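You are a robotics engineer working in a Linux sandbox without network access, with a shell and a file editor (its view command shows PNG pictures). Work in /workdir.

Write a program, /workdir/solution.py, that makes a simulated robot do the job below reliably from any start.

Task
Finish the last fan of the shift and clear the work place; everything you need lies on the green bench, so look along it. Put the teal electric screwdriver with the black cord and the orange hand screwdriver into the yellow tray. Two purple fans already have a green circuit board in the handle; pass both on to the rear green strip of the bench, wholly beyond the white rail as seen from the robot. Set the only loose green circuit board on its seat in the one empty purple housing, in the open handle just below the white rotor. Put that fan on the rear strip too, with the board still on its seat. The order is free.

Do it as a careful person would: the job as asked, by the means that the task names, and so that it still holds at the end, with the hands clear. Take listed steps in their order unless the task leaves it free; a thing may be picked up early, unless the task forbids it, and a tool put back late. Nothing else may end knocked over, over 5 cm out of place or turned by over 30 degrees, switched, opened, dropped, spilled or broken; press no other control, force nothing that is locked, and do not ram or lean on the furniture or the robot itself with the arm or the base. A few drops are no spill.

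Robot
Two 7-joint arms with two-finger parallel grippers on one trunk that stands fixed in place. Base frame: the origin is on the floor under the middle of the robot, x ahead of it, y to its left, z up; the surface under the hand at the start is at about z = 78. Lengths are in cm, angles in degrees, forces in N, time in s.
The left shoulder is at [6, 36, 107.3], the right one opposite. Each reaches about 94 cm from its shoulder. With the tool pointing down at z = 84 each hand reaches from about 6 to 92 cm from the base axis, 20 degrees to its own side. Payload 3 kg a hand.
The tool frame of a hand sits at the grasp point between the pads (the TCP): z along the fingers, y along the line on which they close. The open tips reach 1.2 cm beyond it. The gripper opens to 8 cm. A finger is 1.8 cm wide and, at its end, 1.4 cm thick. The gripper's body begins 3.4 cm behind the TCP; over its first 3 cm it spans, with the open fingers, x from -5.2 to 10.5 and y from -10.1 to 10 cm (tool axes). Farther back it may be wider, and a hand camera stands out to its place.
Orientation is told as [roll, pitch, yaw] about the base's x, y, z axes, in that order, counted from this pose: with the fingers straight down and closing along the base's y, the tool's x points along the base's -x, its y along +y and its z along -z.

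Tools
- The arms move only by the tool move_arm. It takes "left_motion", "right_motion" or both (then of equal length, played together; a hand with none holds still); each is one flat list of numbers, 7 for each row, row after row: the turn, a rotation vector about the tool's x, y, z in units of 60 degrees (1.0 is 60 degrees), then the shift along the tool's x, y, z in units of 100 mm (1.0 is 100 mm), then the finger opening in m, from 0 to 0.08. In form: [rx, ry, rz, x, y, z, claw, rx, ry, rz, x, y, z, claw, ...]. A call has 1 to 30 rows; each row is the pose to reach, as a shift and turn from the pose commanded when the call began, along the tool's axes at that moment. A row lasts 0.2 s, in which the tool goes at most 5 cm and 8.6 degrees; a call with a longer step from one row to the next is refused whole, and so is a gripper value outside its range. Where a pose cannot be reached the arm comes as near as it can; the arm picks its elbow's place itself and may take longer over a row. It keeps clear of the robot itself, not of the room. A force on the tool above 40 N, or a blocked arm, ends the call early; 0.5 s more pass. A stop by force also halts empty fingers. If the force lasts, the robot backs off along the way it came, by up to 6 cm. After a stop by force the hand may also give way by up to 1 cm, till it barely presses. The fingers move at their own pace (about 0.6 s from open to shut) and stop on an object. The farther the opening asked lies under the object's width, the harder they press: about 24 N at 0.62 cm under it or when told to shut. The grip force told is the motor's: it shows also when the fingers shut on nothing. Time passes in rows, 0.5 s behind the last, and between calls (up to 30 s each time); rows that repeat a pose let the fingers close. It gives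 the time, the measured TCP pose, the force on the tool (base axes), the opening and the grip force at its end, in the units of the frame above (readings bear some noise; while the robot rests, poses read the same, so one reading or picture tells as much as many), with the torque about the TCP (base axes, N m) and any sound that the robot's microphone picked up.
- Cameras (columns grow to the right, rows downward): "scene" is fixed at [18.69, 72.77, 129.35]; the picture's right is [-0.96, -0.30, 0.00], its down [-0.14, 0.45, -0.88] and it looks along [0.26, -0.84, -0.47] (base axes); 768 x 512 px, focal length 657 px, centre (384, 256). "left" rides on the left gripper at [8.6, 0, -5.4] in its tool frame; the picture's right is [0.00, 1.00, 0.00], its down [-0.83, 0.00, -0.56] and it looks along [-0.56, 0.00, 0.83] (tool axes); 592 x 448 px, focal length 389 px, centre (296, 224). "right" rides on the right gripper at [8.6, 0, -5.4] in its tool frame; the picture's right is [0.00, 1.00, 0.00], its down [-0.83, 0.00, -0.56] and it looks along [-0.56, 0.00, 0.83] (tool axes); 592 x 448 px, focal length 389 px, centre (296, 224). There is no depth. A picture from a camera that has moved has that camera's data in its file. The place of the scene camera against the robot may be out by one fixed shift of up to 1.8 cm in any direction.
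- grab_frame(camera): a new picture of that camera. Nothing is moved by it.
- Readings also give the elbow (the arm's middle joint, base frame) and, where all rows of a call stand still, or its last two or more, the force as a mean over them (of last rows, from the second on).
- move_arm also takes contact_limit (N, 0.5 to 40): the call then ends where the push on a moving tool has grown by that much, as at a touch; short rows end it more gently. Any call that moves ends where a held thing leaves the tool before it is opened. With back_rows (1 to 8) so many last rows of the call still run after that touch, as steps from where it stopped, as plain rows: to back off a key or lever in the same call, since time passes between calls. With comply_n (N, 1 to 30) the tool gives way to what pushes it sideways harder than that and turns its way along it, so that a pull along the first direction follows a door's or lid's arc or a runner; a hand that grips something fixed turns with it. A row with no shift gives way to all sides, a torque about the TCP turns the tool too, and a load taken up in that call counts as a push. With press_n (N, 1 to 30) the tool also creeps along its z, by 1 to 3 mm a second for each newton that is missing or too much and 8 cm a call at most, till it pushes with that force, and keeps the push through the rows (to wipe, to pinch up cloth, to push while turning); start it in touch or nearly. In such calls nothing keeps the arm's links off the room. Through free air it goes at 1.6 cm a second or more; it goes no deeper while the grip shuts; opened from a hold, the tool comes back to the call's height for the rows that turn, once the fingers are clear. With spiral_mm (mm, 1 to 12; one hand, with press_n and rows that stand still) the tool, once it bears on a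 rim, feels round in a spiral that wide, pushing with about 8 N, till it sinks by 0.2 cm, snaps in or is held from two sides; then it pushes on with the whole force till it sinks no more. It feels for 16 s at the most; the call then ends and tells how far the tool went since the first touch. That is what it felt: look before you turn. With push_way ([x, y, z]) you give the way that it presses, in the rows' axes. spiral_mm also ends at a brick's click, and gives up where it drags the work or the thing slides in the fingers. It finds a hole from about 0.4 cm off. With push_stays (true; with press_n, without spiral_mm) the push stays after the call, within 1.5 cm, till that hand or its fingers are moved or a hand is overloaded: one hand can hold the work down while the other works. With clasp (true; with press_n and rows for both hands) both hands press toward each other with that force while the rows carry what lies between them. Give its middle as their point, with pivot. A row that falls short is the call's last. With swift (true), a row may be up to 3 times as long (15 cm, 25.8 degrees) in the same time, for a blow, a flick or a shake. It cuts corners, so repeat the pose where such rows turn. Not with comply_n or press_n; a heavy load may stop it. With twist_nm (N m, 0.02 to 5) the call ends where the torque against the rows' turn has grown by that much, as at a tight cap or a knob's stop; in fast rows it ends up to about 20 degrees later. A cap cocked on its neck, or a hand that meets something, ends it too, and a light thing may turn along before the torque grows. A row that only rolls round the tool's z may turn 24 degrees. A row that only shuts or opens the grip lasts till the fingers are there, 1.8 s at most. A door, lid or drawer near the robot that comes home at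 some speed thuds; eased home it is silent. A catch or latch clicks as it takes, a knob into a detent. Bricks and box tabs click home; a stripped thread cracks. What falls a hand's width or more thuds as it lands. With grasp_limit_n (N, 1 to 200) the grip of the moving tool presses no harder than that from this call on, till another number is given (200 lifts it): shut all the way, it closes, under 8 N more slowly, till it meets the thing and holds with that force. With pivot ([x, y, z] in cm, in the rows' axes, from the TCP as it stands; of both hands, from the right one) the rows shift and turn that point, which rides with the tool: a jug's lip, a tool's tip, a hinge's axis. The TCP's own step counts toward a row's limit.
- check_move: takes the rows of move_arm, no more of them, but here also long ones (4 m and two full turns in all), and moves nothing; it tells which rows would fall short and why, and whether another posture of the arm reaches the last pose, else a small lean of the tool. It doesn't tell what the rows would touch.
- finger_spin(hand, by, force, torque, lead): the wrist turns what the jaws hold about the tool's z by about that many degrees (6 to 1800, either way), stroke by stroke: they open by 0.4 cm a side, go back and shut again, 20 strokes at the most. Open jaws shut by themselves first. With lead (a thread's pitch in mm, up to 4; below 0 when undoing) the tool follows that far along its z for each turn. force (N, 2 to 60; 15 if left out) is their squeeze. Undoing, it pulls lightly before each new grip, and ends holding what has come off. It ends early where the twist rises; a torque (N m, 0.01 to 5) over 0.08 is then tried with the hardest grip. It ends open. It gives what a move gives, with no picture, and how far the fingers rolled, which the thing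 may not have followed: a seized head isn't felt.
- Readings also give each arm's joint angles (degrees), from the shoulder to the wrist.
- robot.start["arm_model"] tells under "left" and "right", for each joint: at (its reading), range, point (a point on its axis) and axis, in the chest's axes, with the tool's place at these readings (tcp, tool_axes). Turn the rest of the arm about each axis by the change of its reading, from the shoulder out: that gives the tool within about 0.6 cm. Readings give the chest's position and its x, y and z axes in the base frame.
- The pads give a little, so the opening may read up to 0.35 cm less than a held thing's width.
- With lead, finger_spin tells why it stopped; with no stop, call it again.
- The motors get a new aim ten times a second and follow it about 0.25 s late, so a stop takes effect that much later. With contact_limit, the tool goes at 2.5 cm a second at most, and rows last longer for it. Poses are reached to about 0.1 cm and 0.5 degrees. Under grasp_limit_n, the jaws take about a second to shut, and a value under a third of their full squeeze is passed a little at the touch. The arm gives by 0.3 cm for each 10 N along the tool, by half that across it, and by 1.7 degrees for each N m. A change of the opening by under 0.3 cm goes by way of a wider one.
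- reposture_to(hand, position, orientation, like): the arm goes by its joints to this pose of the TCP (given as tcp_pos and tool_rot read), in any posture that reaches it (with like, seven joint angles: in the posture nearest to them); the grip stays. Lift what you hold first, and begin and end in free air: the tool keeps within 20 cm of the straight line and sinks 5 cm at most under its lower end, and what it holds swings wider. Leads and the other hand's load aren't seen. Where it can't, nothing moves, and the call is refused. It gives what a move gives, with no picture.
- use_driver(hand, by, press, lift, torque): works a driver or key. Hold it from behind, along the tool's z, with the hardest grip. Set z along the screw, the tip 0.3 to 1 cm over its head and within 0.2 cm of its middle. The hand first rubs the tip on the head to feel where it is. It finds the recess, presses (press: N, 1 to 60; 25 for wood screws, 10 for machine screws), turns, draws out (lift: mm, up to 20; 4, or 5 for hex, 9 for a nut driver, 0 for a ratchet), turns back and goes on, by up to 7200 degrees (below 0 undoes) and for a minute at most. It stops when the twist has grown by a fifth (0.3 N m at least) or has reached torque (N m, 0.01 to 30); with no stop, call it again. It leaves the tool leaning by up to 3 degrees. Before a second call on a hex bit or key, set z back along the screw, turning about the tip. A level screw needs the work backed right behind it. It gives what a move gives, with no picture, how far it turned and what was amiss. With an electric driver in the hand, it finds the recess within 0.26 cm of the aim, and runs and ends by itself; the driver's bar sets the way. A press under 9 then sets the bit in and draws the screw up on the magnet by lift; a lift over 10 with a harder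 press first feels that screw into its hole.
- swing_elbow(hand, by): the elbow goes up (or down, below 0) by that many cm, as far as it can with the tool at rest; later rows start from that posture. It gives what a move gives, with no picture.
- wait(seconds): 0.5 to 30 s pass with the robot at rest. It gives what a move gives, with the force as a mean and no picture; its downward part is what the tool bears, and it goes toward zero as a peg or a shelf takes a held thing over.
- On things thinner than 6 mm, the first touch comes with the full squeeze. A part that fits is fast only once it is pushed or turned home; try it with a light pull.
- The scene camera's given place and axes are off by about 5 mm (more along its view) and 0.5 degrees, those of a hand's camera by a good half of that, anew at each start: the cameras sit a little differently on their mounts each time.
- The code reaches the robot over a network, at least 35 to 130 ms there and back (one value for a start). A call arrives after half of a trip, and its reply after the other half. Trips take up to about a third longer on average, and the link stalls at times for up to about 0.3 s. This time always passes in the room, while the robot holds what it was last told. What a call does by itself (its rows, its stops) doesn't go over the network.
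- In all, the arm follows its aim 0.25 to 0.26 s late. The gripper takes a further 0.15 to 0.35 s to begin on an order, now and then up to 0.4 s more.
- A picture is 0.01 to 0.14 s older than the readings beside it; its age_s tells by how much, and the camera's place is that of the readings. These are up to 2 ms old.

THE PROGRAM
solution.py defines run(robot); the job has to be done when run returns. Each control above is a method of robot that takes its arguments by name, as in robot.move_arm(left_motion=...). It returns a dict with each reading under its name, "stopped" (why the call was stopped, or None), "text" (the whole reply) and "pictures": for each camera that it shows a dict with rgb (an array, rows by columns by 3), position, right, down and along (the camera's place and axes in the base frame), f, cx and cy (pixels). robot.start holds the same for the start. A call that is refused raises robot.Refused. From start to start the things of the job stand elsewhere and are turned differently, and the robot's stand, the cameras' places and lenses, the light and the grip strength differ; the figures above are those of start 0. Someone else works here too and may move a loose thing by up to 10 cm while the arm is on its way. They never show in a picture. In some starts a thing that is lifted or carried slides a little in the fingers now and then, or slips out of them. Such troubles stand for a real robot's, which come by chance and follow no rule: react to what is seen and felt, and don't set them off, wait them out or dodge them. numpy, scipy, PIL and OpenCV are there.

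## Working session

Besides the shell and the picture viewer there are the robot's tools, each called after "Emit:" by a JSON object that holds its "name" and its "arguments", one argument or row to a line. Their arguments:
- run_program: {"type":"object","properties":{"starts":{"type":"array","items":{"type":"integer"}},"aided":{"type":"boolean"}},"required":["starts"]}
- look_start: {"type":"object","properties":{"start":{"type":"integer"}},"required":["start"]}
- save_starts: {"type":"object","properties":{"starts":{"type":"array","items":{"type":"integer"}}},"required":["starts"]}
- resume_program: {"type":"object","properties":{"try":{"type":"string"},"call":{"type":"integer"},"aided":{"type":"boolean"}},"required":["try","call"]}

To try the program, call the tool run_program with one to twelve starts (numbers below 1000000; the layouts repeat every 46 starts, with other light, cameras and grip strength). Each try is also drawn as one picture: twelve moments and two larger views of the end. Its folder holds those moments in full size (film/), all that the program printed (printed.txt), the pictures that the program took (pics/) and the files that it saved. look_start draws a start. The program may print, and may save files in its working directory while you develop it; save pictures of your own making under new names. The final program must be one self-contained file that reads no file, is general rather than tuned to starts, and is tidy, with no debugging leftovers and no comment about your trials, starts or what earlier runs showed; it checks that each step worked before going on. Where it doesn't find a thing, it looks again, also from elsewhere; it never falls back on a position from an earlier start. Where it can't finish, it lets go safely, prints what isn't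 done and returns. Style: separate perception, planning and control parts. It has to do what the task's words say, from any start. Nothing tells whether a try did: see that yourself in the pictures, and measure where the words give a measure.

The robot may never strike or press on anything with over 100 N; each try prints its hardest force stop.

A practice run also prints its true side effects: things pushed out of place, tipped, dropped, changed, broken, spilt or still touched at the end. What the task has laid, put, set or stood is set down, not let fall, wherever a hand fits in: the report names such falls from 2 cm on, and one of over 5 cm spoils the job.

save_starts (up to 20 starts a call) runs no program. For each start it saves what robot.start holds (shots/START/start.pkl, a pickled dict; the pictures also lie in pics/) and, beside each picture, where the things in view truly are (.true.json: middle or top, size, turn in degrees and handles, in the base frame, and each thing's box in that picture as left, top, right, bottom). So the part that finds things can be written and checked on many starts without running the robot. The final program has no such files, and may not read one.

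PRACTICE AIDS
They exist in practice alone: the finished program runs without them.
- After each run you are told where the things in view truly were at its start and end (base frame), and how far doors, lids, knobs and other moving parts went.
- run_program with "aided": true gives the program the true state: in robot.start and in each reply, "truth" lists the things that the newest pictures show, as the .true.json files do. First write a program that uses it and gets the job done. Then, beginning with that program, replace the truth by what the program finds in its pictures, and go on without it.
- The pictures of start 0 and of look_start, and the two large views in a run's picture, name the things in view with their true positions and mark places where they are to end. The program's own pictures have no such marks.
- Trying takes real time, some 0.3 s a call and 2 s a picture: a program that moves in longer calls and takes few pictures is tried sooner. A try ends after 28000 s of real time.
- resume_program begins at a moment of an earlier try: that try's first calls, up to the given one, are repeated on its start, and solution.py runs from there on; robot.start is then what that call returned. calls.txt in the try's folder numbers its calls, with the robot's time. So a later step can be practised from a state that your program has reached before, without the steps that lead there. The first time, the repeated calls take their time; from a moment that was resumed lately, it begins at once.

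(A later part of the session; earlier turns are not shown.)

```bash
cd /workdir && cat src/c3_bench.py
```

```text
def refine(model, views, place):
    """A match brought to its edges."""
    return max((snap_outline(model.edges, views, place.raised(level) @ model.rest, model.grain, FLAT, (-3.0, 0.0, 3.0))
                for level in model.levels), key=lambda fit: fit.support)


def mount_from_fingers(picture, tool):
    """A camera's correction, from where it sees its own open fingers, and the support for it."""
    view = View(picture, tool, WIDE_OPEN, np.zeros(6))
    view.clear = view.mask([])
    fit = fit_outline(finger_edges(WIDE_OPEN), [view], tool @ NEAR_FACE, np.zeros(6), (0.6, 0.4, 0.25, 0.12, 0.07, 0.05), True)
    return view.mount, fit.support


def mount_from_fan(views, fan):
    """Correct the camera that took these views, from all sides of a fan; gives the fan's fit."""
    points = np.vstack([edge.points for edge in FAN_SHELL])[::4]
    pixels = [view.project(snap_outline(FAN_SHELL, [view], fan, 0.8, LEVEL).pose.world(points)) for view in views]

    def misses(state):
        world = pose(*state[:2], fan.pos[2], state[2]).world(points)
        return np.r_[np.ravel([view.project(world, state[3:]) for view in views] - np.array(pixels)), 2.0 * state[3:] / MOUNT_LEEWAY]

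    state = least_squares(misses, np.r_[fan.pos[:2], fan.yaw, views[0].mount]).x
    views[0].mount[:] = state[3:]
    return fit_outline(FAN_SHELL, views, pose(*state[:2], fan.pos[2], state[2]), FLAT, (0.12, 0.07, 0.05), True)


def find_rail(views):
    places = np.array([(x, 0.0, yaw) for x in np.arange(45.0, 90.0, RAIL.grain) for yaw in np.arange(-10.0, 10.1, 1.0)])
    scores = agreement(RAIL, views, places, BENCH_Z)
    x, y, yaw = places[scores.argmax()]
    if scores.max() < FAIR_MATCH:
        return None
    return fit_outline(RAIL.edges, views, pose(x, y, BENCH_Z, yaw), FLAT, (0.8, 0.4)).pose


def emptiness(view, fan):
    """How much more a fan's seat looks bare than covered by a board."""
    return (fit_outline(EMPTY_SEAT, [view], fan, FLAT, (0.1, 0.05)).support
            - snap_outline(BOARD.edges, [view], fan @ SEAT, 0.3).support)


def fit_tilted_board(views, place):
    """The board's full pose, from views of several sides."""
    starts = [replace(place, pitch=place.pitch + pitch, roll=place.roll + roll)
              for pitch, roll in ((0, 0), (-12, 0), (12, 0), (-8, 8), (-8, -8))]
    return max((fit_outline(BOARD.edges, views, start, FREE) for start in starts), key=lambda fit: fit.support)


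def board_on_fan(view, fan):
    """Where the board lies on a fan, or None."""
    places = [fan.pose @ SEAT]
    for _, place in search(BOARD, [view], lambda spots: gaps(spots, fan.discs).min(axis=1) < 0.0, level=fan.pose.pos[2] + 2.9):
        places += [place @ replace(BOARD.rest, pitch=pitch) for pitch in (0.0, 20.0)]
    fit = max((snap_outline(BOARD.edges, [view], place, 0.4, FREE) for place in places), key=lambda fit: fit.support)
    return fit.pose if fit.support > 0.58 else None


def board_in_hand(view, grip):
    """The hand's true pose in the frame of the board that it holds, or None."""
    expected = view.tool @ grip.inverse()
    for pitch, radius in ((0.0, 0.2), (10.0, 0.5), (-10.0, 0.5), (22.0, 0.5), (-22.0, 0.5)):
        fit = snap_outline(HELD_BOARD, [view], expected @ pose(0, 0, 0, pitch=pitch), radius, FREE)
        if fit.support > 0.62:
            return fit.pose.inverse() @ view.tool
    return None


def fan_under_hand(view, fan):
    """A fan's pose as seen past the held board, or None."""
    fit = snap_outline(FAN_ASLANT, [view], fan, 0.8, LEVEL, (-5.0, -2.5, 0.0, 2.5, 5.0))
    return fit.pose if fit.support > 0.6 else None


def is_seated(board, fan):
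    off = (fan @ SEAT).inverse() @ board
    return np.linalg.norm(off.pos[:2]) < 0.25 and off.pos[2] < 0.14 and off.tilt < 3.5 and abs(off.yaw) < 6.0


@dataclass(eq=False)
class Thing:
    """Something on the bench; its pose is None until it has been seen."""
    model: Model
    pose: Pose = None

    @property
    def discs(self):
        return self.discs_at(self.pose)

    def discs_at(self, place):
        """The discs (x, y, radius, top) that would cover it there."""
        outline = np.array(self.model.outline)
        tops = place.world(outline[:, [0, 1, 3]])
        return np.c_[tops[:, :2], outline[:, 2], tops[:, 2]]

    @contextmanager
    def supposed_at(self, place):
        actual, self.pose = self.pose, place
        try:
            yield
        finally:
            self.pose = actual

    def still_in(self, view):
        fit = fit_outline(self.model.edges, [view], self.pose)
        return fit.support > 0.3 and distance(fit.pose, self.pose) < 0.6


class Bench:
    """What is known of the work place."""
    CELLS = np.stack(np.meshgrid(np.arange(10.0, 110.0), np.arange(-90.0, 90.0), BENCH_Z, indexing="ij"), axis=-1)[:, :, 0]

    def __init__(self):
        self.tray, self.screw_box, self.board = Thing(TRAY), Thing(SCREW_BOX), Thing(BOARD)
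        self.drivers, self.fans = [Thing(MANUAL), Thing(ELECTRIC)], [Thing(FAN) for _ in range(3)]
        self.large = [self.tray, *self.fans, *self.drivers, self.screw_box]
        self.rail = self.open_fan = None
        self.green = np.zeros(self.CELLS.shape[:2], bool)
        self.free_space = np.zeros(self.green.shape)

    def obstacles(self, *but):
        things = [thing for thing in (*self.large, self.board) if thing.pose is not None and thing not in but]
        return np.vstack([np.empty((0, 4)), *(thing.discs for thing in things)])

    def room(self, points):
        """How far these points are from the bench's edge and from large things of no known kind."""
        return ndimage.map_coordinates(self.free_space, (points[:, :2] - self.CELLS[0, 0, :2]).T, order=1)

    def read(self, views):
        """Take what is still unknown from views of the whole bench."""
        self.rail = self.rail or find_rail(views)
        for thing in self.large:
            if thing.pose is None:
                thing.pose = next(iter(self.candidates(thing, views)), None)
        for view in views:
            self.green |= view.shows(self.CELLS) & (view.sample("bench", view.project(self.CELLS)) > 0.5)
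        covered = gaps(self.CELLS, self.obstacles()).min(axis=-1, initial=np.inf) < 1.5
        self.free_space = ndimage.distance_transform_edt(ndimage.median_filter(self.green | covered, 9))
        if self.board.pose is None:
            self.board.pose = next(iter(self.candidates(self.board, views)), None)

    def candidates(self, thing, views):
        """The likeliest poses of a thing, apart from where others lie."""
        others = self.obstacles(thing, self.board)

        def allowed(spots):
            beside_others = gaps(spots, others).min(axis=1, initial=np.inf) > 0.0
            return beside_others & (self.room(spots) > 1.0 if thing is self.board else np.abs(spots).max(axis=1) < 110.0)

        return [place @ thing.model.rest for score, place in search(thing.model, views, allowed, 3) if score > FAIR_MATCH]

    def confirm(self, thing, view, guess):
        """Take a thing's pose from a close look, if it lies about where it was guessed to."""
        anchor = guess.world(thing.model.anchor.points)[0, :2]
        for score, place in search(thing.model, [view], lambda spots: np.linalg.norm(spots - anchor, axis=1) < 3.0):
            fit = refine(thing.model, [view], place)
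            if score > FAIR_MATCH and fit.support > (0.55 if thing is self.board else 0.25):
                thing.pose = fit.pose
                return True
        return False

    def past_rail(self, discs):
        """How far each disc lies beyond the rail's far edge."""
        return self.rail.local(discs[:, :3])[:, 0] - discs[:, 2] - RAIL_HALF_WIDTH

    def in_tray(self, discs):
        return bool((np.abs(self.tray.pose.local(discs[:, :3])[:, :2]) < TRAY_INSIDE).all())
```

```bash
cd /workdir && cat src/d_plan.py src/d2_plan.py
```

```text
# ----------------------------------------------------------------------------------------------
# Planning
# ----------------------------------------------------------------------------------------------

class Kinematics:
    """One arm's reach, with its elbow up."""
    MARGINS = np.array([10.0, 10.0, 10.0, 6.0, 10.0, 10.0, 10.0])
    LEAST_ELBOW_BEND = 45.0

    def __init__(self, start, side):
        model = start["arm_model"][side]
        chest, axes = np.array(start["chest position"], float), np.array(start["chest axes"], float)
        self.side, self.sense = side, 1.0 if side == "right" else -1.0
        self.zero = np.array(model["at"], float)
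        self.limits = np.array(model["range"], float)
        self.points = np.array(model["point"]) @ axes + chest
        self.axes = np.array(model["axis"]) @ axes
        self.tcp = np.array(model["tcp"]) @ axes + chest
        self.tool_axes = (np.array(model["tool_axes"]) @ axes).T
        self.shoulder = self.points[0]

    def forward(self, joints):
        """The tool's place and axes, and its Jacobian with lengths in units of 30 cm."""
        turns = Rotation.from_rotvec(self.axes * (joints - self.zero)[:, None], degrees=True).as_matrix()
        rot, shift, points, axes = np.eye(3), np.zeros(3), [], []
        for point, axis, turn in zip(self.points, self.axes, turns):
            points.append(rot @ point + shift)
            axes.append(rot @ axis)
            shift = shift + rot @ (point - turn @ point)
            rot = rot @ turn
        tcp, axes = rot @ self.tcp + shift, np.array(axes)
        return tcp, rot @ self.tool_axes, np.vstack([np.cross(axes, tcp - points).T / 30.0, axes.T])

    def azimuth(self, pos):
        return np.degrees(np.arctan2(pos[1] - self.shoulder[1], pos[0] - self.shoulder[0]))

    def unwound(self, tool):
        """The same pose, with its yaw counted the way round that the last joint can go."""
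        middle = self.azimuth(tool.pos) - self.sense * self.limits[6].mean()
        return replace(tool, yaw=middle + wrap(tool.yaw - middle))

    def inverse(self, tool):
        azimuth, axes = self.azimuth(tool.pos), tool.tool_axes
        last = self.sense * (azimuth - self.unwound(tool).yaw)
        joints = np.array([self.sense * azimuth, 10.0, 0.0, 115.0, 0.0, 75.0, last])
        for _ in range(25):
            tcp, rot, jacobian = self.forward(joints)
            error = np.r_[(tool.pos - tcp) / 30.0, Rotation.from_matrix(axes @ rot.T).as_rotvec()]
            if np.linalg.norm(error) < 2e-3:
                return joints
            jacobian[:, 2] = 0.0
            step = jacobian.T @ np.linalg.solve(jacobian @ jacobian.T + 1e-3 * np.eye(6), error)
            joints = joints + np.degrees(step) * min(1.0, 0.4 / np.abs(step).max())
        return None

    def slack(self, *tools):
        """The least room, in degrees, that any joint has left at these poses; below 0 if out of reach."""
        least = np.inf
        for tool in tools:
            joints = self.inverse(tool)
            if joints is None:
                return -90.0
            room = np.minimum(joints - self.limits[:, 0], self.limits[:, 1] - joints) - self.MARGINS
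            least = min(least, room.min(), joints[3] - self.LEAST_ELBOW_BEND)
            if least < 0:
                break
        return least

    def swing(self, start, goal, step, turn):
        """Poses from start to goal along which the joints turn evenly, and never sink below both ends."""
        first, last = self.inverse(start), self.inverse(goal)
        if first is None or last is None:
            return straight(start, goal, step, turn)
        floor, count = min(start.pos[2], goal.pos[2]), 1
        while True:
            places = [self.forward(first + (last - first) * k / count) for k in range(1, count)]
            poses = [Pose.of([*tcp[:2], max(tcp[2], floor)], axes @ TOOL_DOWN) for tcp, axes, _ in places] + [goal]
            longest = max(max(distance(a, b) / step, turn_between(a, b) / turn) for a, b in zip([start] + poses, poses))
            longest = max(longest, abs(last[6] - first[6]) / count / 90.0)
            if longest <= 1.0:
                return poses
            count = int(count * longest) + 1


def straight(start, goal, step, turn):
    """Evenly spaced poses on the straight line from start to goal."""
    change = Rotation.from_matrix(start.rot.T @ goal.rot).as_rotvec()
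    count = int(max(distance(start, goal) / step, turn_between(start, goal) / turn)) + 1
    return [Pose.of(start.pos + (goal.pos - start.pos) * k / count, start.rot @ Rotation.from_rotvec(change * k / count).as_matrix())
            for k in range(1, count + 1)]


def viewpoint(target, span, yaw, slant=0.0):
    """The tool pose whose camera looks at a point, slant degrees off the vertical."""
    tool = pose(0, 0, 0, yaw, CAMERA_LEAN - slant)
    return tool.shifted(np.asarray(target) - tool.tool_axes @ (CAMERA_OFFSET + CAMERA_AXIS * span))


def lift_needed(underside, tool, obstacles, beside, above):
    """How far the tool must rise till each point is that far beside or above every obstacle."""
    points = tool.world(underside[:, :3])
    over = gaps(points, obstacles) - underside[:, 3:] < beside
    return float(np.max((obstacles[:, 3] + above - points[:, 2:])[over], initial=0.0))


def board_by_corner(x, y, z, pitch, roll):
    """The board's pose in the fan's frame, told by its lower corner beside the USB socket."""
    return pose(x, y, z, 0.0, pitch, roll) @ pose(-1.61, 1.42, 0.1)


# Two leads arch over the seat. The board dives between them, slides under one, backs under the other, and sinks.
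WAY_IN = [board_by_corner(*step) for step in (
    (0.2, -2.0, 5.5, 30, 8), (0.2, -2.0, 3.35, 30, 8), (0.7, -2.0, 3.2, 25, 8), (1.45, -2.0, 3.2, 20, 8),
    (1.5, -2.05, 3.65, 15, 0), (2.15, -2.6, 3.74, 12, 0), (2.15, -2.6, 3.74, -3, 0), (1.88, -2.0, 3.7, -3, 0))]
WAY_DOWN = [board_by_corner(*step) for step in ((1.9, -1.95, 3.48, -5, 5), (1.85, -2.3, 3.45, -5, 5), (1.8, -2.5, 3.17, 0, 0))]


@dataclass(frozen=True)
class Transfer:
    side: str
    grip: Grip
    goal: Pose


class Planner:
    """Chooses hands, grips, places and paths."""
    CARRY_HEIGHT = 2.2
    RAIL_MARGIN = 3.0

    def __init__(self, reaches, bench):
        self.reaches, self.bench = reaches, bench
        self.failures = {}

    def note_failure(self, thing, side, grip):
        self.failures[thing, side, grip] = self.failures.get((thing, side, grip), 0) + 1

    def can_stand(self, side, tool, gap, obstacles, slack=0.0):
        return (lift_needed(hand_underside(gap), tool, obstacles, 0.3, 0.3) == 0.0
                and self.reaches[side].slack(tool, tool.at_height(max(tool.pos[2], TRAVEL_Z))) > slack)

    def viewpoint(self, sides, target, span, yaw, slant):
        """The hand and pose that come nearest to the view asked for."""
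        obstacles = self.bench.obstacles()
        for more_slant in (0.0, 15.0, 30.0):
            for side in sides:
                for turn in (0, 20, -20, 40, -40, 60, -60, 90, -90, 120, -120, 150, -150, 180):
                    tool = viewpoint(target, span, yaw + turn, slant + more_slant)
                    if self.can_stand(side, tool.raised(-1.0), WIDE_OPEN, obstacles):
                        return side, tool
        return None

    def holds(self, thing, grips, slack=0.0):
        """The hands and grips that can take a thing from where it lies, be that on the open fan."""
        obstacles = self.bench.obstacles(thing, self.bench.open_fan if thing.pose.pos[2] > BENCH_Z + 2.0 else None)
        return [(side, grip) for side in self.reaches for grip in grips
                if self.can_stand(side, thing.pose @ grip.pose, grip.opening, obstacles, slack)]

    def carry_path(self, side, thing, grip, start, end):
        """Tool poses from above start to above end, each no higher than it has to be; None if out of reach."""
        reach = self.reaches[side]
        start, end = reach.unwound(start), reach.unwound(end)
        count = int(max(distance(start, end) / 1.9, abs(end.yaw - start.yaw) / 4.0)) + 2
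        low = min(start.pos[2], end.pos[2])
        ends = [[*tool.pos[:2], low, tool.yaw, tool.pitch, tool.roll] for tool in (start, end)]
        path = [pose(*state) for state in np.linspace(*ends, count)]
        outline = np.array(thing.model.outline)
        load = np.c_[grip.pose.local(outline[:, :3] * [1.0, 1.0, 0.0]), outline[:, 2]]
        underside = np.vstack([hand_underside(grip.width), load])
        whole_bench = [0.0, 0.0, np.inf, BENCH_Z + self.CARRY_HEIGHT - 0.6]
        obstacles = np.vstack([self.bench.obstacles(thing), whole_bench])
        lifts = ndimage.maximum_filter1d([lift_needed(underside, tool, obstacles, 0.8, 0.6) for tool in path], 5)
        path = [tool.raised(lift) for tool, lift in zip(path, lifts)]
        return path if reach.slack(*path[::4]) > -3.0 else None

    def transfer(self, thing, goals, serves=lambda: True, slack=0.0):
        """The shortest, lowest way to bring a thing to a goal at which serves() holds; None if there is none."""
        def effort(goal):
            return 0.1 * distance(start, goal) + 0.02 * abs(wrap(goal.yaw - start.yaw))

        def is_useful(goal):
            with thing.supposed_at(goal):
                return serves()

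        start, holds, obstacles = thing.pose, self.holds(thing, thing.model.grips, slack), self.bench.obstacles(thing)
        best, least = None, np.inf
        for goal in sorted(goals, key=effort) if holds else ():
            if effort(goal) + 2.0 * self.CARRY_HEIGHT > least:
                break
            fitting = [(side, grip) for side, grip in holds
                       if self.can_stand(side, goal @ grip.pose, grip.width + RELEASE, obstacles, slack)]
            for side, grip in fitting if fitting and is_useful(goal) else ():
                path = self.carry_path(side, thing, grip, start @ grip.pose, goal @ grip.pose)
                if path:
                    lift = np.array([tool.pos[2] for tool in path]) - (goal @ grip.pose).pos[2]
                    cost = (effort(goal) + lift.max() + lift.mean() + 0.02 * abs(path[-1].yaw - path[0].yaw)
                            + 5.0 * self.failures.get((thing, side, grip), 0))
                    if cost < least:
                        best, least = Transfer(side, grip, goal), cost
        return best

    def vacant(self, thing, spots, margin):
        """Those spots at which the thing keeps a margin from all others."""
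        obstacles = self.bench.obstacles(thing)
        return [spot for spot, discs in zip(spots, map(thing.discs_at, spots))
                if (gaps(discs, obstacles) - discs[:, 2:3]).min(initial=np.inf) > margin]

    def bare(self, thing, spots):
        """Those spots at which the thing lies on bare bench, well apart from all others."""
        return self.vacant(thing, [spot for spot, discs in zip(spots, map(thing.discs_at, spots))
                                   if (self.bench.room(discs) - discs[:, 2]).min() > 1.0], 2.5)

    def tray_spots(self, driver):
        """Places along the tray's long sides, so that both screwdrivers fit in."""
        outline = np.array(driver.model.outline)
        middle = ((outline[:, 0] - outline[:, 2]).min() + (outline[:, 0] + outline[:, 2]).max()) / 2
        aside = TRAY_INSIDE[0] - 4.1 - driver.model.grips[0].width / 2
        spots = [self.bench.tray.pose @ pose(x, 0.0, TRAY_FLOOR, yaw) @ pose(-middle, 0.0, 0.0)
                 for x in (-aside, aside) for yaw in (90.0, -90.0)]
        return self.vacant(driver, spots, 0.0)

    def rear_spots(self, fan):
        spots = [self.bench.rail @ pose(0.0, y, 0.0, yaw) for y in np.arange(-50.0, 50.0, 2.0) for yaw in np.arange(0.0, 360.0, 30.0)]
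        spots = [spot.shifted(self.bench.rail.rot[:, 0] * (self.RAIL_MARGIN - self.bench.past_rail(fan.discs_at(spot)).min()))
                 for spot in spots]
        return self.bare(fan, spots)

    def work_spots(self, thing):
        """Bare places on the robot's side of the rail."""
        spots = [pose(x, y, BENCH_Z, thing.pose.yaw + turn) @ thing.model.rest
                 for x in np.arange(26.0, 66.0, 4.0) for y in np.arange(-24.0, 40.0, 4.0) for turn in (0, 30, -30, 75, -75, 180)]
        return self.bare(thing, [spot for spot in spots if self.bench.past_rail(thing.discs_at(spot)).max() < -10.0])

    def delivery(self, thing, goals):
        """A transfer to one of the goals or, if no hand can make one, to a place from which one can."""
        return goals and (self.transfer(thing, goals)
                          or self.transfer(thing, self.work_spots(thing), lambda: self.transfer(thing, goals, slack=3.0)))

    def seating_sides(self, slack=0.0):
        """The hands that can take the board and seat it in the open fan, as both lie."""
        board, fan, grip = self.bench.board, self.bench.open_fan, SOCKET_GRIPS[0]
        obstacles = self.bench.obstacles(board, fan)
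        tools = [fan.pose @ step @ grip.pose for step in (WAY_IN[0], WAY_IN[1], WAY_IN[5], WAY_DOWN[0], WAY_DOWN[2])]
        return [side for side, _ in self.holds(board, [grip], slack)
                if all(self.can_stand(side, tool, grip.opening, obstacles, slack) for tool in tools)
                and self.carry_path(side, board, grip, board.pose @ grip.pose, tools[0])]

    def seating_aid(self):
        """The thing to move, and its transfer, so that one hand can then seat the board, or the board be moved."""
        board, fan = self.bench.board, self.bench.open_fan
        with fan.supposed_at(None):
            board_lies_well = self.holds(board, SOCKET_GRIPS[:1], 3.0)
        if board_lies_well:
            return fan, self.transfer(fan, self.work_spots(fan), lambda: self.seating_sides(3.0))
        if self.holds(board, BOARD.grips):
            return board, self.transfer(board, self.work_spots(board), lambda: self.holds(board, SOCKET_GRIPS[:1], 5.0))
        return fan, self.transfer(fan, self.work_spots(fan), lambda: self.holds(board, BOARD.grips, 3.0))
```

```bash
cd /workdir && cat src/e_control.py src/f_job.py; cat dev_log.py
```

```text
# ----------------------------------------------------------------------------------------------
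# Control
# ----------------------------------------------------------------------------------------------

class Trouble(Exception):
    """A step did not go as planned."""


class Slipped(Trouble):
    """The held thing left the fingers."""


class Touched(Trouble):
    """The hand met something."""


class Arm:
    """Moves one hand, and keeps track of where it was told to be (aim) and where it is (tool)."""
    ROWS_A_CALL = 20
    TOUCH = 5.0

    def __init__(self, robot, side):
        self.robot, self.side = robot, side
        self.kinematics = Kinematics(robot.start, side)
        self.mount, self.mount_support = np.zeros(6), 0.0
        self.opening = WIDE_OPEN
        self.read(robot.start)
        self.aim = self.tool

    def read(self, reply):
        roll, pitch, yaw = reply[f"{self.side}_tool_rot"]
        self.tool = pose(*reply[f"{self.side}_tcp_pos"], yaw, pitch, roll)
        self.width = reply[f"{self.side}_gripper_width"]
        self.force = np.array(reply[f"{self.side}_wrist_force"], float)
        return reply

    def picture(self):
        """A new view; until the camera is well calibrated, its sight of the open fingers serves for that too."""
        picture = self.robot.grab_frame(camera=self.side)["pictures"][self.side]
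        if self.mount_support < 0.92 and self.width > WIDE_OPEN - 0.05:
            mount, support = mount_from_fingers(picture, self.tool)
            if support > self.mount_support:
                self.mount[:], self.mount_support = mount, support
        return View(picture, self.tool, self.width, self.mount)

    def play(self, poses, **limits):
        """Run through poses that lie one row apart."""
        for first in range(0, len(poses), self.ROWS_A_CALL):
            part, axes, rows = poses[first:first + self.ROWS_A_CALL], self.aim.tool_axes, []
            for tool in part:
                turn = Rotation.from_matrix(axes.T @ tool.tool_axes).as_rotvec(degrees=True)
                rows += [*(turn / 60.0), *((tool.pos - self.aim.pos) @ axes / 10.0), self.opening / 100.0]
            try:
                stopped = self.read(self.robot.move_arm(**{f"{self.side}_motion": [float(v) for v in rows]}, **limits))["stopped"]
            except self.robot.Refused as refusal:
                raise Trouble(f"a move was refused: {refusal}") from refusal
            arrived = not stopped and distance(self.tool, part[-1]) < 1.0 and turn_between(self.tool, part[-1]) < 5.0
            self.aim = part[-1] if arrived else self.tool
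            if stopped:
                raise (Slipped if "left the tool" in stopped else Touched)(stopped)
            if not arrived:
                raise Trouble(f"the {self.side} arm fell short")

    def move(self, *goals, step=4.0, turn=7.5, **limits):
        """Go through the goals in straight lines."""
        poses = [self.aim]
        for goal in goals:
            poses += straight(poses[-1], goal, step, turn)
        self.play(poses[1:], **limits)

    def travel(self, goal, height=TRAVEL_Z, step=4.0, turn=7.5):
        """Rise to a free height, swing over to above the goal, and sink to it."""
        start, end = (tool.at_height(max(tool.pos[2], height)) for tool in (self.aim, goal))
        self.play(straight(self.aim, start, step, turn) + self.kinematics.swing(start, end, step, turn)
                  + straight(end, goal, step, turn))

    def settle(self, goal, within=0.06, tries=3):
        """Take out what is left between the measured pose and the goal."""
        for _ in range(tries):
            if distance(self.tool, goal) < within and turn_between(self.tool, goal) < 10.0 * within:
                return
            turned = goal.rot @ self.tool.rot.T @ self.aim.rot
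            self.play([Pose.of(self.aim.pos + goal.pos - self.tool.pos, turned)] * 2)

    def fingers(self, opening, force=200):
        """Open or shut the fingers and wait till they stand."""
        self.opening = opening
        for _ in range(4):
            before = self.width
            self.play([self.aim] * 4, grasp_limit_n=force)
            if min(abs(self.width - opening), abs(self.width - before)) < 0.1:
                return

    def take(self, tool, grip):
        """Sink from above onto a grip and shut the fingers."""
        self.move(tool.raised(0.45), contact_limit=self.TOUCH)
        self.settle(tool.raised(0.45))
        self.move(tool, step=0.15)
        self.settle(tool)
        self.fingers(0.0, grip.force)
        if abs(self.width - grip.width) > 0.2 * grip.width:
            raise Trouble(f"the fingers met {self.width:.1f} cm instead of {grip.width:.1f} cm")

    def carry(self, path):
        self.move(path[0], step=1.0)
        self.move(*path[1:], step=2.0, turn=4.5)

    def set_down(self, tool):
        """Sink till the held thing rests, let go and rise clear of it."""
        try:
            self.move(tool, contact_limit=self.TOUCH)
        except Touched:
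            pass
        self.release()

    def release(self, by=RELEASE):
        self.fingers(min(WIDE_OPEN, self.width + by))
        self.move(self.aim.raised(3.0), step=0.5)


# ----------------------------------------------------------------------------------------------
# The job
# ----------------------------------------------------------------------------------------------

class Impasse(Trouble):
    """A chore cannot go on as things lie."""


class Job:
    """Each chore looks first, does the next thing that is missing, and is done only when a look shows it."""
    ROUNDS, TRIES = 4, 7
    HOVER = 5.0
    # Tool poses of the left hand from which the bench is surveyed; the right hand mirrors them.
    TOURS = (((40, 44, 116, 0, 20), (40, 13, 116, 0, 20), (62, 25, 112, 0, 0)),
             ((50, 52, 112, 15, 30), (34, 28, 110, 0, 25), (50, 4, 110, -15, 30), (70, 12, 110, -15, 10)))
    PARKED = (42, 58, 112, 0, 0)

    def __init__(self, robot):
        self.arms = {side: Arm(robot, side) for side in ("right", "left")}
        self.bench = Bench()
        self.planner = Planner({side: arm.kinematics for side, arm in self.arms.items()}, self.bench)
        self.busy = self.arms["left"]
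        self.load = None
        self.finely_calibrated = set()
        self.seatings = 0
        self.done = {}

    @staticmethod
    def mirrored(side, station):
        sense = 1 if side == "left" else -1
        return pose(*np.multiply(station, (1, sense, 1, sense, 1)))

    def park(self):
        self.busy.opening = WIDE_OPEN
        self.busy.travel(self.mirrored(self.busy.side, self.PARKED))

    def use(self, side):
        """One hand works at a time, with the other out of its way."""
        if side != self.busy.side:
            self.park()
            self.busy = self.arms[side]
        return self.busy

    def tour(self, stations):
        views = []
        for side in sorted(self.arms, key=lambda side: side != self.busy.side):
            arm = self.use(side)
            arm.opening = WIDE_OPEN
            for station in stations:
                arm.travel(self.mirrored(side, station))
                views.append(arm.picture())
        return views

    def look(self, target, span, yaw, slant=0.0, side=None):
        sides = [side] if side else sorted(self.arms, key=lambda side: side != self.busy.side)
        choice = self.planner.viewpoint(sides, target, span, yaw, slant)
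        if choice is None:
            raise Impasse("no camera gets a view of it")
        arm = self.use(choice[0])
        arm.opening = WIDE_OPEN
        arm.travel(choice[1])
        return arm.picture()

    def guesses(self, thing):
        """Where a thing may lie: where it last was, then what a wider look shows, then what whole tours show."""
        if thing.pose is not None:
            last = thing.pose
            yield last
            yield from self.bench.candidates(thing, [self.look(last.pos, 36.0, self.busy.aim.yaw)])
        for stations in self.TOURS:
            yield from self.bench.candidates(thing, self.tour(stations))

    def find(self, thing, side=None):
        """Look closely at a thing, to know its pose; gives that view."""
        for guess in self.guesses(thing):
            discs = thing.discs_at(guess)
            middle = np.r_[(discs[:, :2].min(axis=0) + discs[:, :2].max(axis=0)) / 2, guess.pos[2] + 0.6 * np.ptp([*discs[:, 3], guess.pos[2]])]
            yaw = guess.yaw + (90.0 if thing.model in (MANUAL, ELECTRIC) else 0.0)
            yaw += 180.0 * (thing.model is BOARD or abs(wrap(yaw - self.busy.aim.yaw)) > 90.0)
            view = self.look(middle, thing.model.span, yaw, side=side)
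            if self.bench.confirm(thing, view, guess):
                return view
        thing.pose = None
        raise Impasse(f"the {thing.model.name} is nowhere to be seen")

    def survey(self):
        bench, views = self.bench, []
        for stations in self.TOURS:
            views += self.tour(stations)
            bench.read(views)
            if bench.rail and all(thing.pose for thing in (*bench.large, bench.board)):
                break
        if bench.rail is None:
            raise Impasse("the white rail is nowhere to be seen")
        scores = [emptiness(self.find(fan), fan.pose) for fan in bench.fans]
        bench.open_fan = bench.fans[int(np.argmax(scores))]
        self.find(bench.board)
        return True

    def pick(self, thing, side, grip):
        arm, tool = self.use(side), thing.pose @ grip.pose
        arm.opening = grip.opening
        try:
            arm.travel(tool.raised(self.HOVER))
            if not thing.still_in(arm.picture()):
                raise Trouble(f"the {thing.model.name} is no longer where it was")
            arm.take(tool, grip)
        except Trouble:
            self.planner.note_failure(thing, side, grip)
            raise
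        self.load = (thing, grip, tool)
        return arm

    def carry(self, end):
        thing, grip, _ = self.load
        path = self.planner.carry_path(self.busy.side, thing, grip, self.busy.aim, end)
        if path is None:
            raise Trouble(f"the {thing.model.name} cannot be carried there")
        self.busy.carry([self.busy.aim.at_height(max(path[0].pos[2], self.busy.aim.pos[2])), *path[1:]])

    def put_down(self, tool):
        thing, grip, _ = self.load
        self.busy.set_down(tool)
        thing.pose, self.load = tool @ grip.pose.inverse(), None

    def bring(self, thing, transfer):
        if not transfer:
            raise Impasse(f"no hand has a way to move the {thing.model.name}")
        self.pick(thing, transfer.side, transfer.grip)
        self.carry(transfer.goal @ transfer.grip.pose)
        self.put_down(transfer.goal @ transfer.grip.pose)

    def recover(self, trouble):
        """Leave the hand empty and clear: what it still holds goes back to where it came from."""
        arm = self.busy
        if self.load:
            thing, grip, origin = self.load
            try:
                if isinstance(trouble, Slipped):
                    raise trouble
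                self.carry(origin)
                self.put_down(origin)
                return
            except Slipped:
                place = arm.tool @ grip.pose.inverse()
                thing.pose = pose(*place.pos[:2], BENCH_Z, place.yaw) @ thing.model.rest
            except Trouble:
                self.put_down(arm.aim.at_height(origin.pos[2]))
                return
            finally:
                self.load = None
        arm.release()

    def stow(self, driver):
        self.find(self.bench.tray)
        self.find(driver)
        if self.bench.in_tray(driver.discs):
            return True
        self.bring(driver, self.planner.delivery(driver, self.planner.tray_spots(driver)))
        return False

    def pass_on(self, fan):
        self.find(fan)
        if self.bench.past_rail(fan.discs).min() > 1.3:
            return True
        self.bring(fan, self.planner.delivery(fan, self.planner.rear_spots(fan)))
        return False

    def calibrate_finely(self, side):
        """Views of the open fan from all sides correct a camera well enough for seating the board."""
        fan, arm = self.bench.open_fan, self.arms[side]
        if side in self.finely_calibrated:
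            return
        views = [self.look(fan.pose.world([0.0, -0.5, 3.0]), 16.0, fan.pose.yaw + turn, slant, side)
                 for turn, slant in ((180, 0), (90, 25), (0, 0), (-90, 25))]
        before = arm.mount.copy()
        fit = mount_from_fan(views, fan.pose)
        if fit.support < 0.7:
            arm.mount[:] = before
            raise Trouble("the views of the fan do not agree")
        fan.pose, arm.mount_support = fit.pose, 1.0
        self.finely_calibrated.add(side)

    def board_views(self, side):
        board = self.bench.board.pose
        return [self.look(board.pos, 14.0, board.yaw + turn, 35.0, side) for turn in (130.0, 230.0)]

    def measure_loose_board(self, side):
        board = self.bench.board
        fit = fit_tilted_board([self.find(board, side), *self.board_views(side)], board.pose)
        if fit.support < 0.6:
            raise Trouble("the views of the board do not agree")
        board.pose = fit.pose

    def measure_board_on_fan(self, top_view):
        """The poses of the open fan and of the board on it, from the same views."""
        board, fan = self.bench.board, self.bench.open_fan
        views = [top_view, *(self.look(board.pose.pos, 15.0, fan.pose.yaw + turn, 25.0, self.busy.side) for turn in (90.0, 180.0))]
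        fan.pose = fit_outline(FAN_SHELL, views, fan.pose, LEVEL).pose
        board.pose = fit_tilted_board(views, board.pose).pose

    def sight(self, hold):
        """With the board held over the fan: measure both anew; gives the hand's pose in the board's frame."""
        view = self.busy.picture()
        hold, place = board_in_hand(view, hold), fan_under_hand(view, self.bench.open_fan.pose)
        if hold is None or place is None:
            raise Trouble("the held board or the fan under it is not where it should be")
        self.bench.open_fan.pose = place
        return hold

    def seat_board(self, side, regrip):
        board, fan, grip = self.bench.board, self.bench.open_fan, SOCKET_GRIPS[0]
        arm = self.pick(board, side, grip)
        arm.move(arm.aim.raised(0.3 if regrip else 2.0), step=0.3)
        arm.fingers(0.0, 2.0 * grip.force)
        hold = grip.pose
        if not regrip:
            self.carry(fan.pose @ WAY_IN[0] @ hold)
            arm.move(fan.pose @ WAY_IN[0] @ hold, step=1.0)
            hold = self.sight(hold)
            self.load = None
            for step in WAY_IN:
                arm.move(fan.pose @ step @ hold, step=0.25, turn=2.0)
                arm.settle(fan.pose @ step @ hold, 0.08, 2)
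        self.load = None
        hold = self.sight(hold)
        for step in WAY_DOWN:
            arm.move(fan.pose @ step @ hold, step=0.1, turn=1.5)
        arm.release(0.4)
        self.seatings += 1

    def fit_board(self):
        board, fan = self.bench.board, self.bench.open_fan
        view = self.find(fan)
        on_fan = board_on_fan(view, fan)
        if on_fan:
            board.pose = on_fan
            self.measure_board_on_fan(view)
            if is_seated(board.pose, fan.pose):
                return True
        else:
            self.find(board)
        sides = self.planner.seating_sides()
        if not sides:
            self.bring(*self.planner.seating_aid())
            return False
        side = min(sides, key=lambda side: (self.planner.failures.get((board, side, SOCKET_GRIPS[0]), 0) // 2,
                                            side not in self.finely_calibrated, side != self.busy.side))
        if on_fan and (side != self.busy.side or side not in self.finely_calibrated):
            self.calibrate_finely(side)
            self.use(side)
            return False
        self.calibrate_finely(side)
        if not on_fan:
            self.measure_loose_board(side)
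        self.seat_board(side, on_fan and distance(board.pose, fan.pose @ SEAT) < 0.8 and self.seatings % 3 != 2)
        return False

    def pursue(self, name, chore):
        """Repeat a chore till a look shows it done; tells whether it was done already."""
        self.done[name] = False
        for attempt in range(self.TRIES):
            try:
                if chore():
                    self.done[name] = True
                    return attempt == 0
            except Impasse as impasse:
                print(f"{name}: {impasse}")
                break
            except Trouble as trouble:
                print(f"{name}: {trouble}")
                self.recover(trouble)
        return False

    def work(self):
        bench = self.bench
        self.pursue("survey", self.survey)
        if bench.open_fan is None:
            return
        finished = sorted((fan for fan in bench.fans if fan is not bench.open_fan), key=lambda fan: -fan.pose.pos[1])
        chores = {
            "first finished fan onto the rear strip": lambda: self.pass_on(finished[0]),
            "second finished fan onto the rear strip": lambda: self.pass_on(finished[1]),
            "board onto its seat": self.fit_board,
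            "last fan onto the rear strip": lambda: not self.done["board onto its seat"] or self.pass_on(bench.open_fan),
            "hand screwdriver into the tray": lambda: self.stow(bench.drivers[0]),
            "electric screwdriver into the tray": lambda: self.stow(bench.drivers[1]),
        }
        for _ in range(self.ROUNDS):
            if all([self.pursue(name, chore) for name, chore in chores.items()]):
                break


def run(robot):
    job = Job(robot)
    job.work()
    job.park()
    left_over = [name for name, done in job.done.items() if not done]
    print("Not done: " + "; ".join(left_over) if left_over else "All done.")


import pickle as _pk, time as _time, traceback as _tb
_LOG=open('log.txt','w'); _T0=_time.time(); _N=[0]; _TR={}
def log(*a): print('%4.0f'%(_time.time()-_T0),*a,file=_LOG,flush=True)
def fmt(p):
    if isinstance(p,Pose): return '(%.2f %.2f %.2f|%.1f %.1f %.1f)'%(*p.pos,p.yaw,p.pitch,p.roll)
    if isinstance(p,Fit): return 'fit%.2f'%p.support+fmt(p.pose)
    if isinstance(p,Thing): return p.model.name+(fmt(p.pose) if p.pose else '?')
    if isinstance(p,Grip): return 'g'+fmt(p.pose)
    if isinstance(p,Transfer): return f'{p.side} {fmt(p.grip)} -> {fmt(p.goal)}'
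    if isinstance(p,View): return 'v%s'%getattr(p,'n','')
    if isinstance(p,(list,tuple)): return '['+' '.join(fmt(q) for q in p[:3])+(f' ..{len(p)}]' if len(p)>3 else ']')
    if isinstance(p,float): return '%.2f'%p
    if isinstance(p,(Arm,Job,Bench,Planner)): return getattr(p,'side','')
    if callable(p): return ''
    return str(p)
def _trace(owner,name,before=False):
    f=getattr(owner,name) if owner else globals()[name]
    def g(*a,**k):
        t=' '.join(fmt(x) for x in a)
        if before: log('>',name,t)
        try: r=f(*a,**k)
        except Exception as e:
            log(' !',name,type(e).__name__,str(e)[:150]); raise
        if not before: log('  ',name,t,'=>',fmt(r))
        return r
    setattr(owner,name,g) if owner else globals().__setitem__(name,g)
_pic=Arm.picture
def _picture(arm):
    grab=arm.robot.grab_frame; got=[]
    class R:
        def grab_frame(s,**k): got.append(grab(**k)); return got[0]
    rob=arm.robot; arm.robot=R()
    try: v=_pic(arm)
    finally: arm.robot=rob
    p=got[0]['pictures'][arm.side]; _N[0]+=1; v.n=_N[0]
    d={k:np.array(p[k]) for k in ['position','right','down','along','f','cx','cy']}
    d.update(jpg=cv2.imencode('.png',np.asarray(p['rgb']))[1],truth=got[0].get('truth'),side=arm.side,width=arm.width,tool=[*arm.tool.pos,arm.tool.yaw,arm.tool.pitch,arm.tool.roll],mount=arm.mount.copy())
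    _pk.dump(d,open('v%d.pkl'%_N[0],'wb'))
    return v
Arm.picture=_picture
_rel=Arm.release
def _release(arm,*a):
    log('   release at',fmt(arm.tool),'w',arm.width,'F',arm.force); _rel(arm,*a)
Arm.release=_release
_car=Arm.carry
def _carry(arm,path):
    log('   carry n',len(path),'z %.1f..%.1f'%(min(p.pos[2] for p in path),max(p.pos[2] for p in path)),'w',arm.width); _car(arm,path)
Arm.carry=_carry
_si=Thing.still_in
def _still(th,v):
    f=fit_outline(th.model.edges,[v],th.pose); log('   still',fmt(v),'%.2f'%f.support,fmt(th.pose.inverse()@f.pose)); return _si(th,v)
Thing.still_in=_still
_cf=Bench.confirm
def _confirm(b,th,v,g):
    r=_cf(b,th,v,g); log('   confirm',fmt(v),r,fmt(th),'moved %.1f'%distance(g,th.pose or g),'%.2f'%fit_outline(th.model.edges,[v],th.pose or g).support); return r
Bench.confirm=_confirm
_seated=is_seated
def is_seated(b,f):
    r=_seated(b,f); log('   seated',r,fmt((f@SEAT).inverse()@b)); return r
for _n in ('pursue','bring','recover','seat_board'): _trace(Job,_n,True)
for _n in ('emptiness','board_on_fan','board_in_hand','fan_under_hand','fit_tilted_board','mount_from_fan'): _trace(None,_n)
_run=run
def run(robot):
    try: _run(robot)
    except Exception: log(_tb.format_exc()); raise
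    log('end')
```

```bash
cd /workdir && ls runs | tail -8 && ls runs/023_start0 | head -30 && cat dv.py && cat t35.py && cat t34.py && cat sh.py
```

```text
020_start3
021_start2
021_start4
022_start2
022_start4
023_start0
023_start3
024_start3
calls.txt
film
film.png
log.txt
pics
printed.txt
solution.py
v1.pkl
v10.pkl
v11.pkl
v12.pkl
v13.pkl
v14.pkl
v15.pkl
v16.pkl
v17.pkl
v18.pkl
v19.pkl
v2.pkl
v20.pkl
v21.pkl
v22.pkl
v23.pkl
v24.pkl
v25.pkl
v26.pkl
v27.pkl
v28.pkl
v29.pkl
v3.pkl
import pickle, glob, numpy as np, cv2, re
def runs(lo=11,hi=21): return [d for d in sorted(glob.glob('runs/*')) if lo<=int(d[5:8])<=hi]
def ld(f):
    d=pickle.load(open(f,'rb'))
    if isinstance(d,dict) and 'jpg' in d: d['rgb']=cv2.imdecode(d['jpg'],1)
    return d
ALL=('a_head','b_models','c0_view','c1_fit','c2_search','c3_bench','d_plan','d2_plan','e_control','f_job')
def sheet(out,ims,cols,sc=1):
    ims=[i if i.ndim==3 else np.dstack([i]*3) for i in ims]
    ims=[cv2.resize(np.ascontiguousarray(i[:,:,::-1]).astype(np.uint8),None,fx=sc,fy=sc,interpolation=cv2.INTER_AREA if sc<1 else cv2.INTER_CUBIC) for i in ims]
    h=max(i.shape[0] for i in ims); w=max(i.shape[1] for i in ims)
    ims=[cv2.copyMakeBorder(i,0,h-i.shape[0]+2,0,w-i.shape[1]+2,cv2.BORDER_CONSTANT) for i in ims]
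    while len(ims)%cols: ims.append(ims[0]*0)
    cv2.imwrite(out,np.vstack([np.hstack(ims[k:k+cols]) for k in range(0,len(ims),cols)]))
import os
def build(*parts):
    g={'__name__':'dvm'}; import sys,types
    m=types.ModuleType('dvm'); sys.modules['dvm']=m
    exec(''.join(open(f'src/{p}.py').read() for p in parts),m.__dict__); return m
def T(d,name):
    for o in d['truth'] or []:
        if o['name']==name: return o
def rectify(v,F,z,x0,x1,y0,y1,res):
    X,Y=np.meshgrid(np.arange(x0,x1,res)+res/2,np.arange(y1,y0,-res)-res/2)
    uv=v.project(F.world(np.dstack([X,Y,X*0+z]))).astype(np.float32)
    return cv2.remap(v.rgb,uv[...,0],uv[...,1],cv2.INTER_CUBIC)
def grid(im,x0,x1,y0,y1,res,g=0.5,a=.25):
    im=np.ascontiguousarray(im.astype(np.uint8)); ov=im.copy()
    for t in np.arange(np.ceil(x0/g)*g,x1,g):
        u=int(round((t-x0)/res-.5)); cv2.line(ov,(u,0),(u,im.shape[0]),(255,255,0),1); cv2.putText(im,'%g'%t,(u+2,12),0,.4,(255,255,0),1)
    for t in np.arange(np.ceil(y0/g)*g,y1,g):
        v=int(round((y1-t)/res-.5)); cv2.line(ov,(0,v),(im.shape[1],v),(255,255,0),1); cv2.putText(im,'%g'%t,(2,v-2),0,.4,(255,255,0),1)
    return cv2.addWeighted(im,1-a,ov,a,0)
def overlay(S,v,edges,P,box,sc,col=(255,0,255)):
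    x0,x1,y0,y1=box
    im=cv2.resize(v.rgb[y0:y1,x0:x1],None,fx=sc,fy=sc,interpolation=cv2.INTER_CUBIC)
    for e in edges:
        for u in v.project(P.world(e.points)): cv2.circle(im,(int((u[0]+.5-x0)*sc),int((u[1]+.5-y0)*sc)),1,col,-1)
    return im
def view(S,d,m=None): return S.View(d,S.pose(*d['tool']),d['width'],np.zeros(6) if m is None else m)
def tool(S,d): return S.pose(*d['tool'])
# planner on true layouts
from dv import *
import json,time,sys
S=build(*ALL); pose=S.pose
def layout(s):
    T={}
    for f in glob.glob(f'shots/{s}/**/*.true.json',recursive=True):
        j=json.load(open(f)); L=j if isinstance(j,list) else j.get('things') or j.get('truth') or list(j.values())[0]
        for o in L: T[o['name']]=o
    P=lambda n,z=78,t=0: pose(*T[n]['centre'][:2],z,T[n]['yaw']+t)
    B=S.Bench(); dx,dy=np.array(T['right finished fan housing']['centre'][:2])-[63,18.7]
    B.rail=pose(67.8+dx,0,78); B.tray.pose=P('yellow tray'); B.screw_box.pose=pose(43.2+dx,-14.9+dy,78,82)
    B.board.pose=P('circuit board')@S.BOARD.rest; B.drivers[0].pose=P('hand screwdriver'); B.drivers[1].pose=P('electric screwdriver',78,90)
    for f,n,z in zip(B.fans,('left finished','right finished','current'),(78.8,78.8,78)): f.pose=P(n+' fan housing',z)
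    B.open_fan=B.fans[2]
    C=B.CELLS; g=(C[...,0]>25.5+dx)&(C[...,0]<97+dx)&(C[...,1]<58+dy)&(C[...,1]>-58+dy)&(np.abs(B.tray.pose.local(C)[...,:2])>[9,14]).any(-1)
    B.free_space=S.ndimage.distance_transform_edt(g)
    st=ld(f'shots/{s}/start.pkl')
    return B,S.Planner({k:S.Kinematics(st,k) for k in ('right','left')},B)
def show(P,th,t):
    if not t: return ' NONE'
    path=P.carry_path(t.side,th,t.grip,th.pose@t.grip.pose,t.goal@t.grip.pose); h=max(p.pos[2] for p in path)-78-t.grip.pose.pos[2]
    th.pose=t.goal; return f" {t.side[0]}({t.goal.pos[0]:.0f},{t.goal.pos[1]:.0f},{t.goal.yaw:.0f})h{h:.1f}t{abs(path[-1].yaw-path[0].yaw):.0f}"
if __name__=='__main__':
  for s in map(int,sys.argv[1:] or range(20)):
    B,P=layout(s); out=f'{s:2d}'; t0=time.time()
    def fan(f):
        o=' | f'
        for k in range(3):
            if B.past_rail(f.discs).min()>1.3: break
            t=P.delivery(f,P.rear_spots(f)); o+=show(P,f,t)
            if not t: break
        return o
    out+=fan(B.fans[0])+fan(B.fans[1])+' | b'
    for k in range(3):
        sides=P.seating_sides()
        if sides: out+=' '+''.join(x[0] for x in sides); break
        th,t=P.seating_aid(); out+=' '+th.model.name[0]+':'+show(P,th,t)
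    B.board.pose=None
    out+=fan(B.fans[2])
    for d in B.drivers:
        out+=' | '+d.model.name[0]
        for k in range(3):
            if B.in_tray(d.discs): break
            t=P.delivery(d,P.tray_spots(d)); out+=show(P,d,t)
            if t is None: break
    print(out,f'{time.time()-t0:.0f}s',flush=True)
from dv import *
import time
S=build('a_head','b_models','c0_view','c1_fit','c2_search','c3_bench')
M=ld('cal3.pkl'); ims=[]
for r in runs(11,12):
    ds=[ld(f) for f in sorted(glob.glob(r+'/survey*.pkl'))]
    vs=[view(S,d,M[r][d['side']]) for d in ds]
    TT={}
    for d in ds:
        for o in d['truth'] or []: TT[o['name']]=o
    t=time.time(); B=S.Bench(); B.read(vs)
    out=f"{r[5:]:12s} {time.time()-t:.1f}s rail {B.rail.pos[0]:.2f} {B.rail.yaw:.1f}"
    for th,names in ((B.tray,['yellow tray']),(B.drivers[0],['hand screwdriver']),(B.drivers[1],['electric screwdriver']),(B.board,['circuit board']),*((f,[n for n in TT if 'fan housing' in n]) for f in B.fans)):
        out+=f" {th.model.name[:4]} "+('None' if th.pose is None else '%.1f'%min(np.linalg.norm((th.pose.pos-TT[n]['centre'])[:2]) for n in names))
    print(out,B.screw_box.pose and B.screw_box.pose.pos[:2].round(1))
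    ims.append(np.clip(B.free_space*20,0,255))
    out=''
    for pat,th,name in (('electric_*',B.drivers[1],'electric screwdriver'),('hand_*',B.drivers[0],'hand screwdriver'),('tray_*',B.tray,'yellow tray'),('board_?0',B.board,'circuit board')):
        for f in glob.glob(f'{r}/{pat}.pkl')[:1]:
            d=ld(f); v=view(S,d,M[r][d['side']]); o=T(d,name); t=time.time()
            ok=B.confirm(th,v,th.pose); out+=f" | {name[:4]} {ok} {th.pose.local(o['centre'])[:2].round(2)} {S.wrap(th.pose.yaw-o['yaw']):.1f} {time.time()-t:.1f}s"
    print('    ',out)
sheet('v/a.png',ims,4,1.6)
from dv import *
import sys
# sh.py cols scale crop(x0,x1,y0,y1|-) files...
cols=int(sys.argv[1]); sc=float(sys.argv[2]); c=[0,592,0,448] if sys.argv[3]=='-' else list(map(int,sys.argv[3].split(',')))
ims=[]
for f in sys.argv[4:]:
    im=ld(f)['rgb'] if f.endswith('pkl') else cv2.imread(f)[:,:,::-1]
    im=np.ascontiguousarray(im[c[2]:c[3],c[0]:c[1]]); cv2.putText(im,f.split('_start')[-1][:-4],(3,14),0,.5,(255,255,0),1); ims.append(im)
sheet('v/a.png',ims,cols,sc)
```

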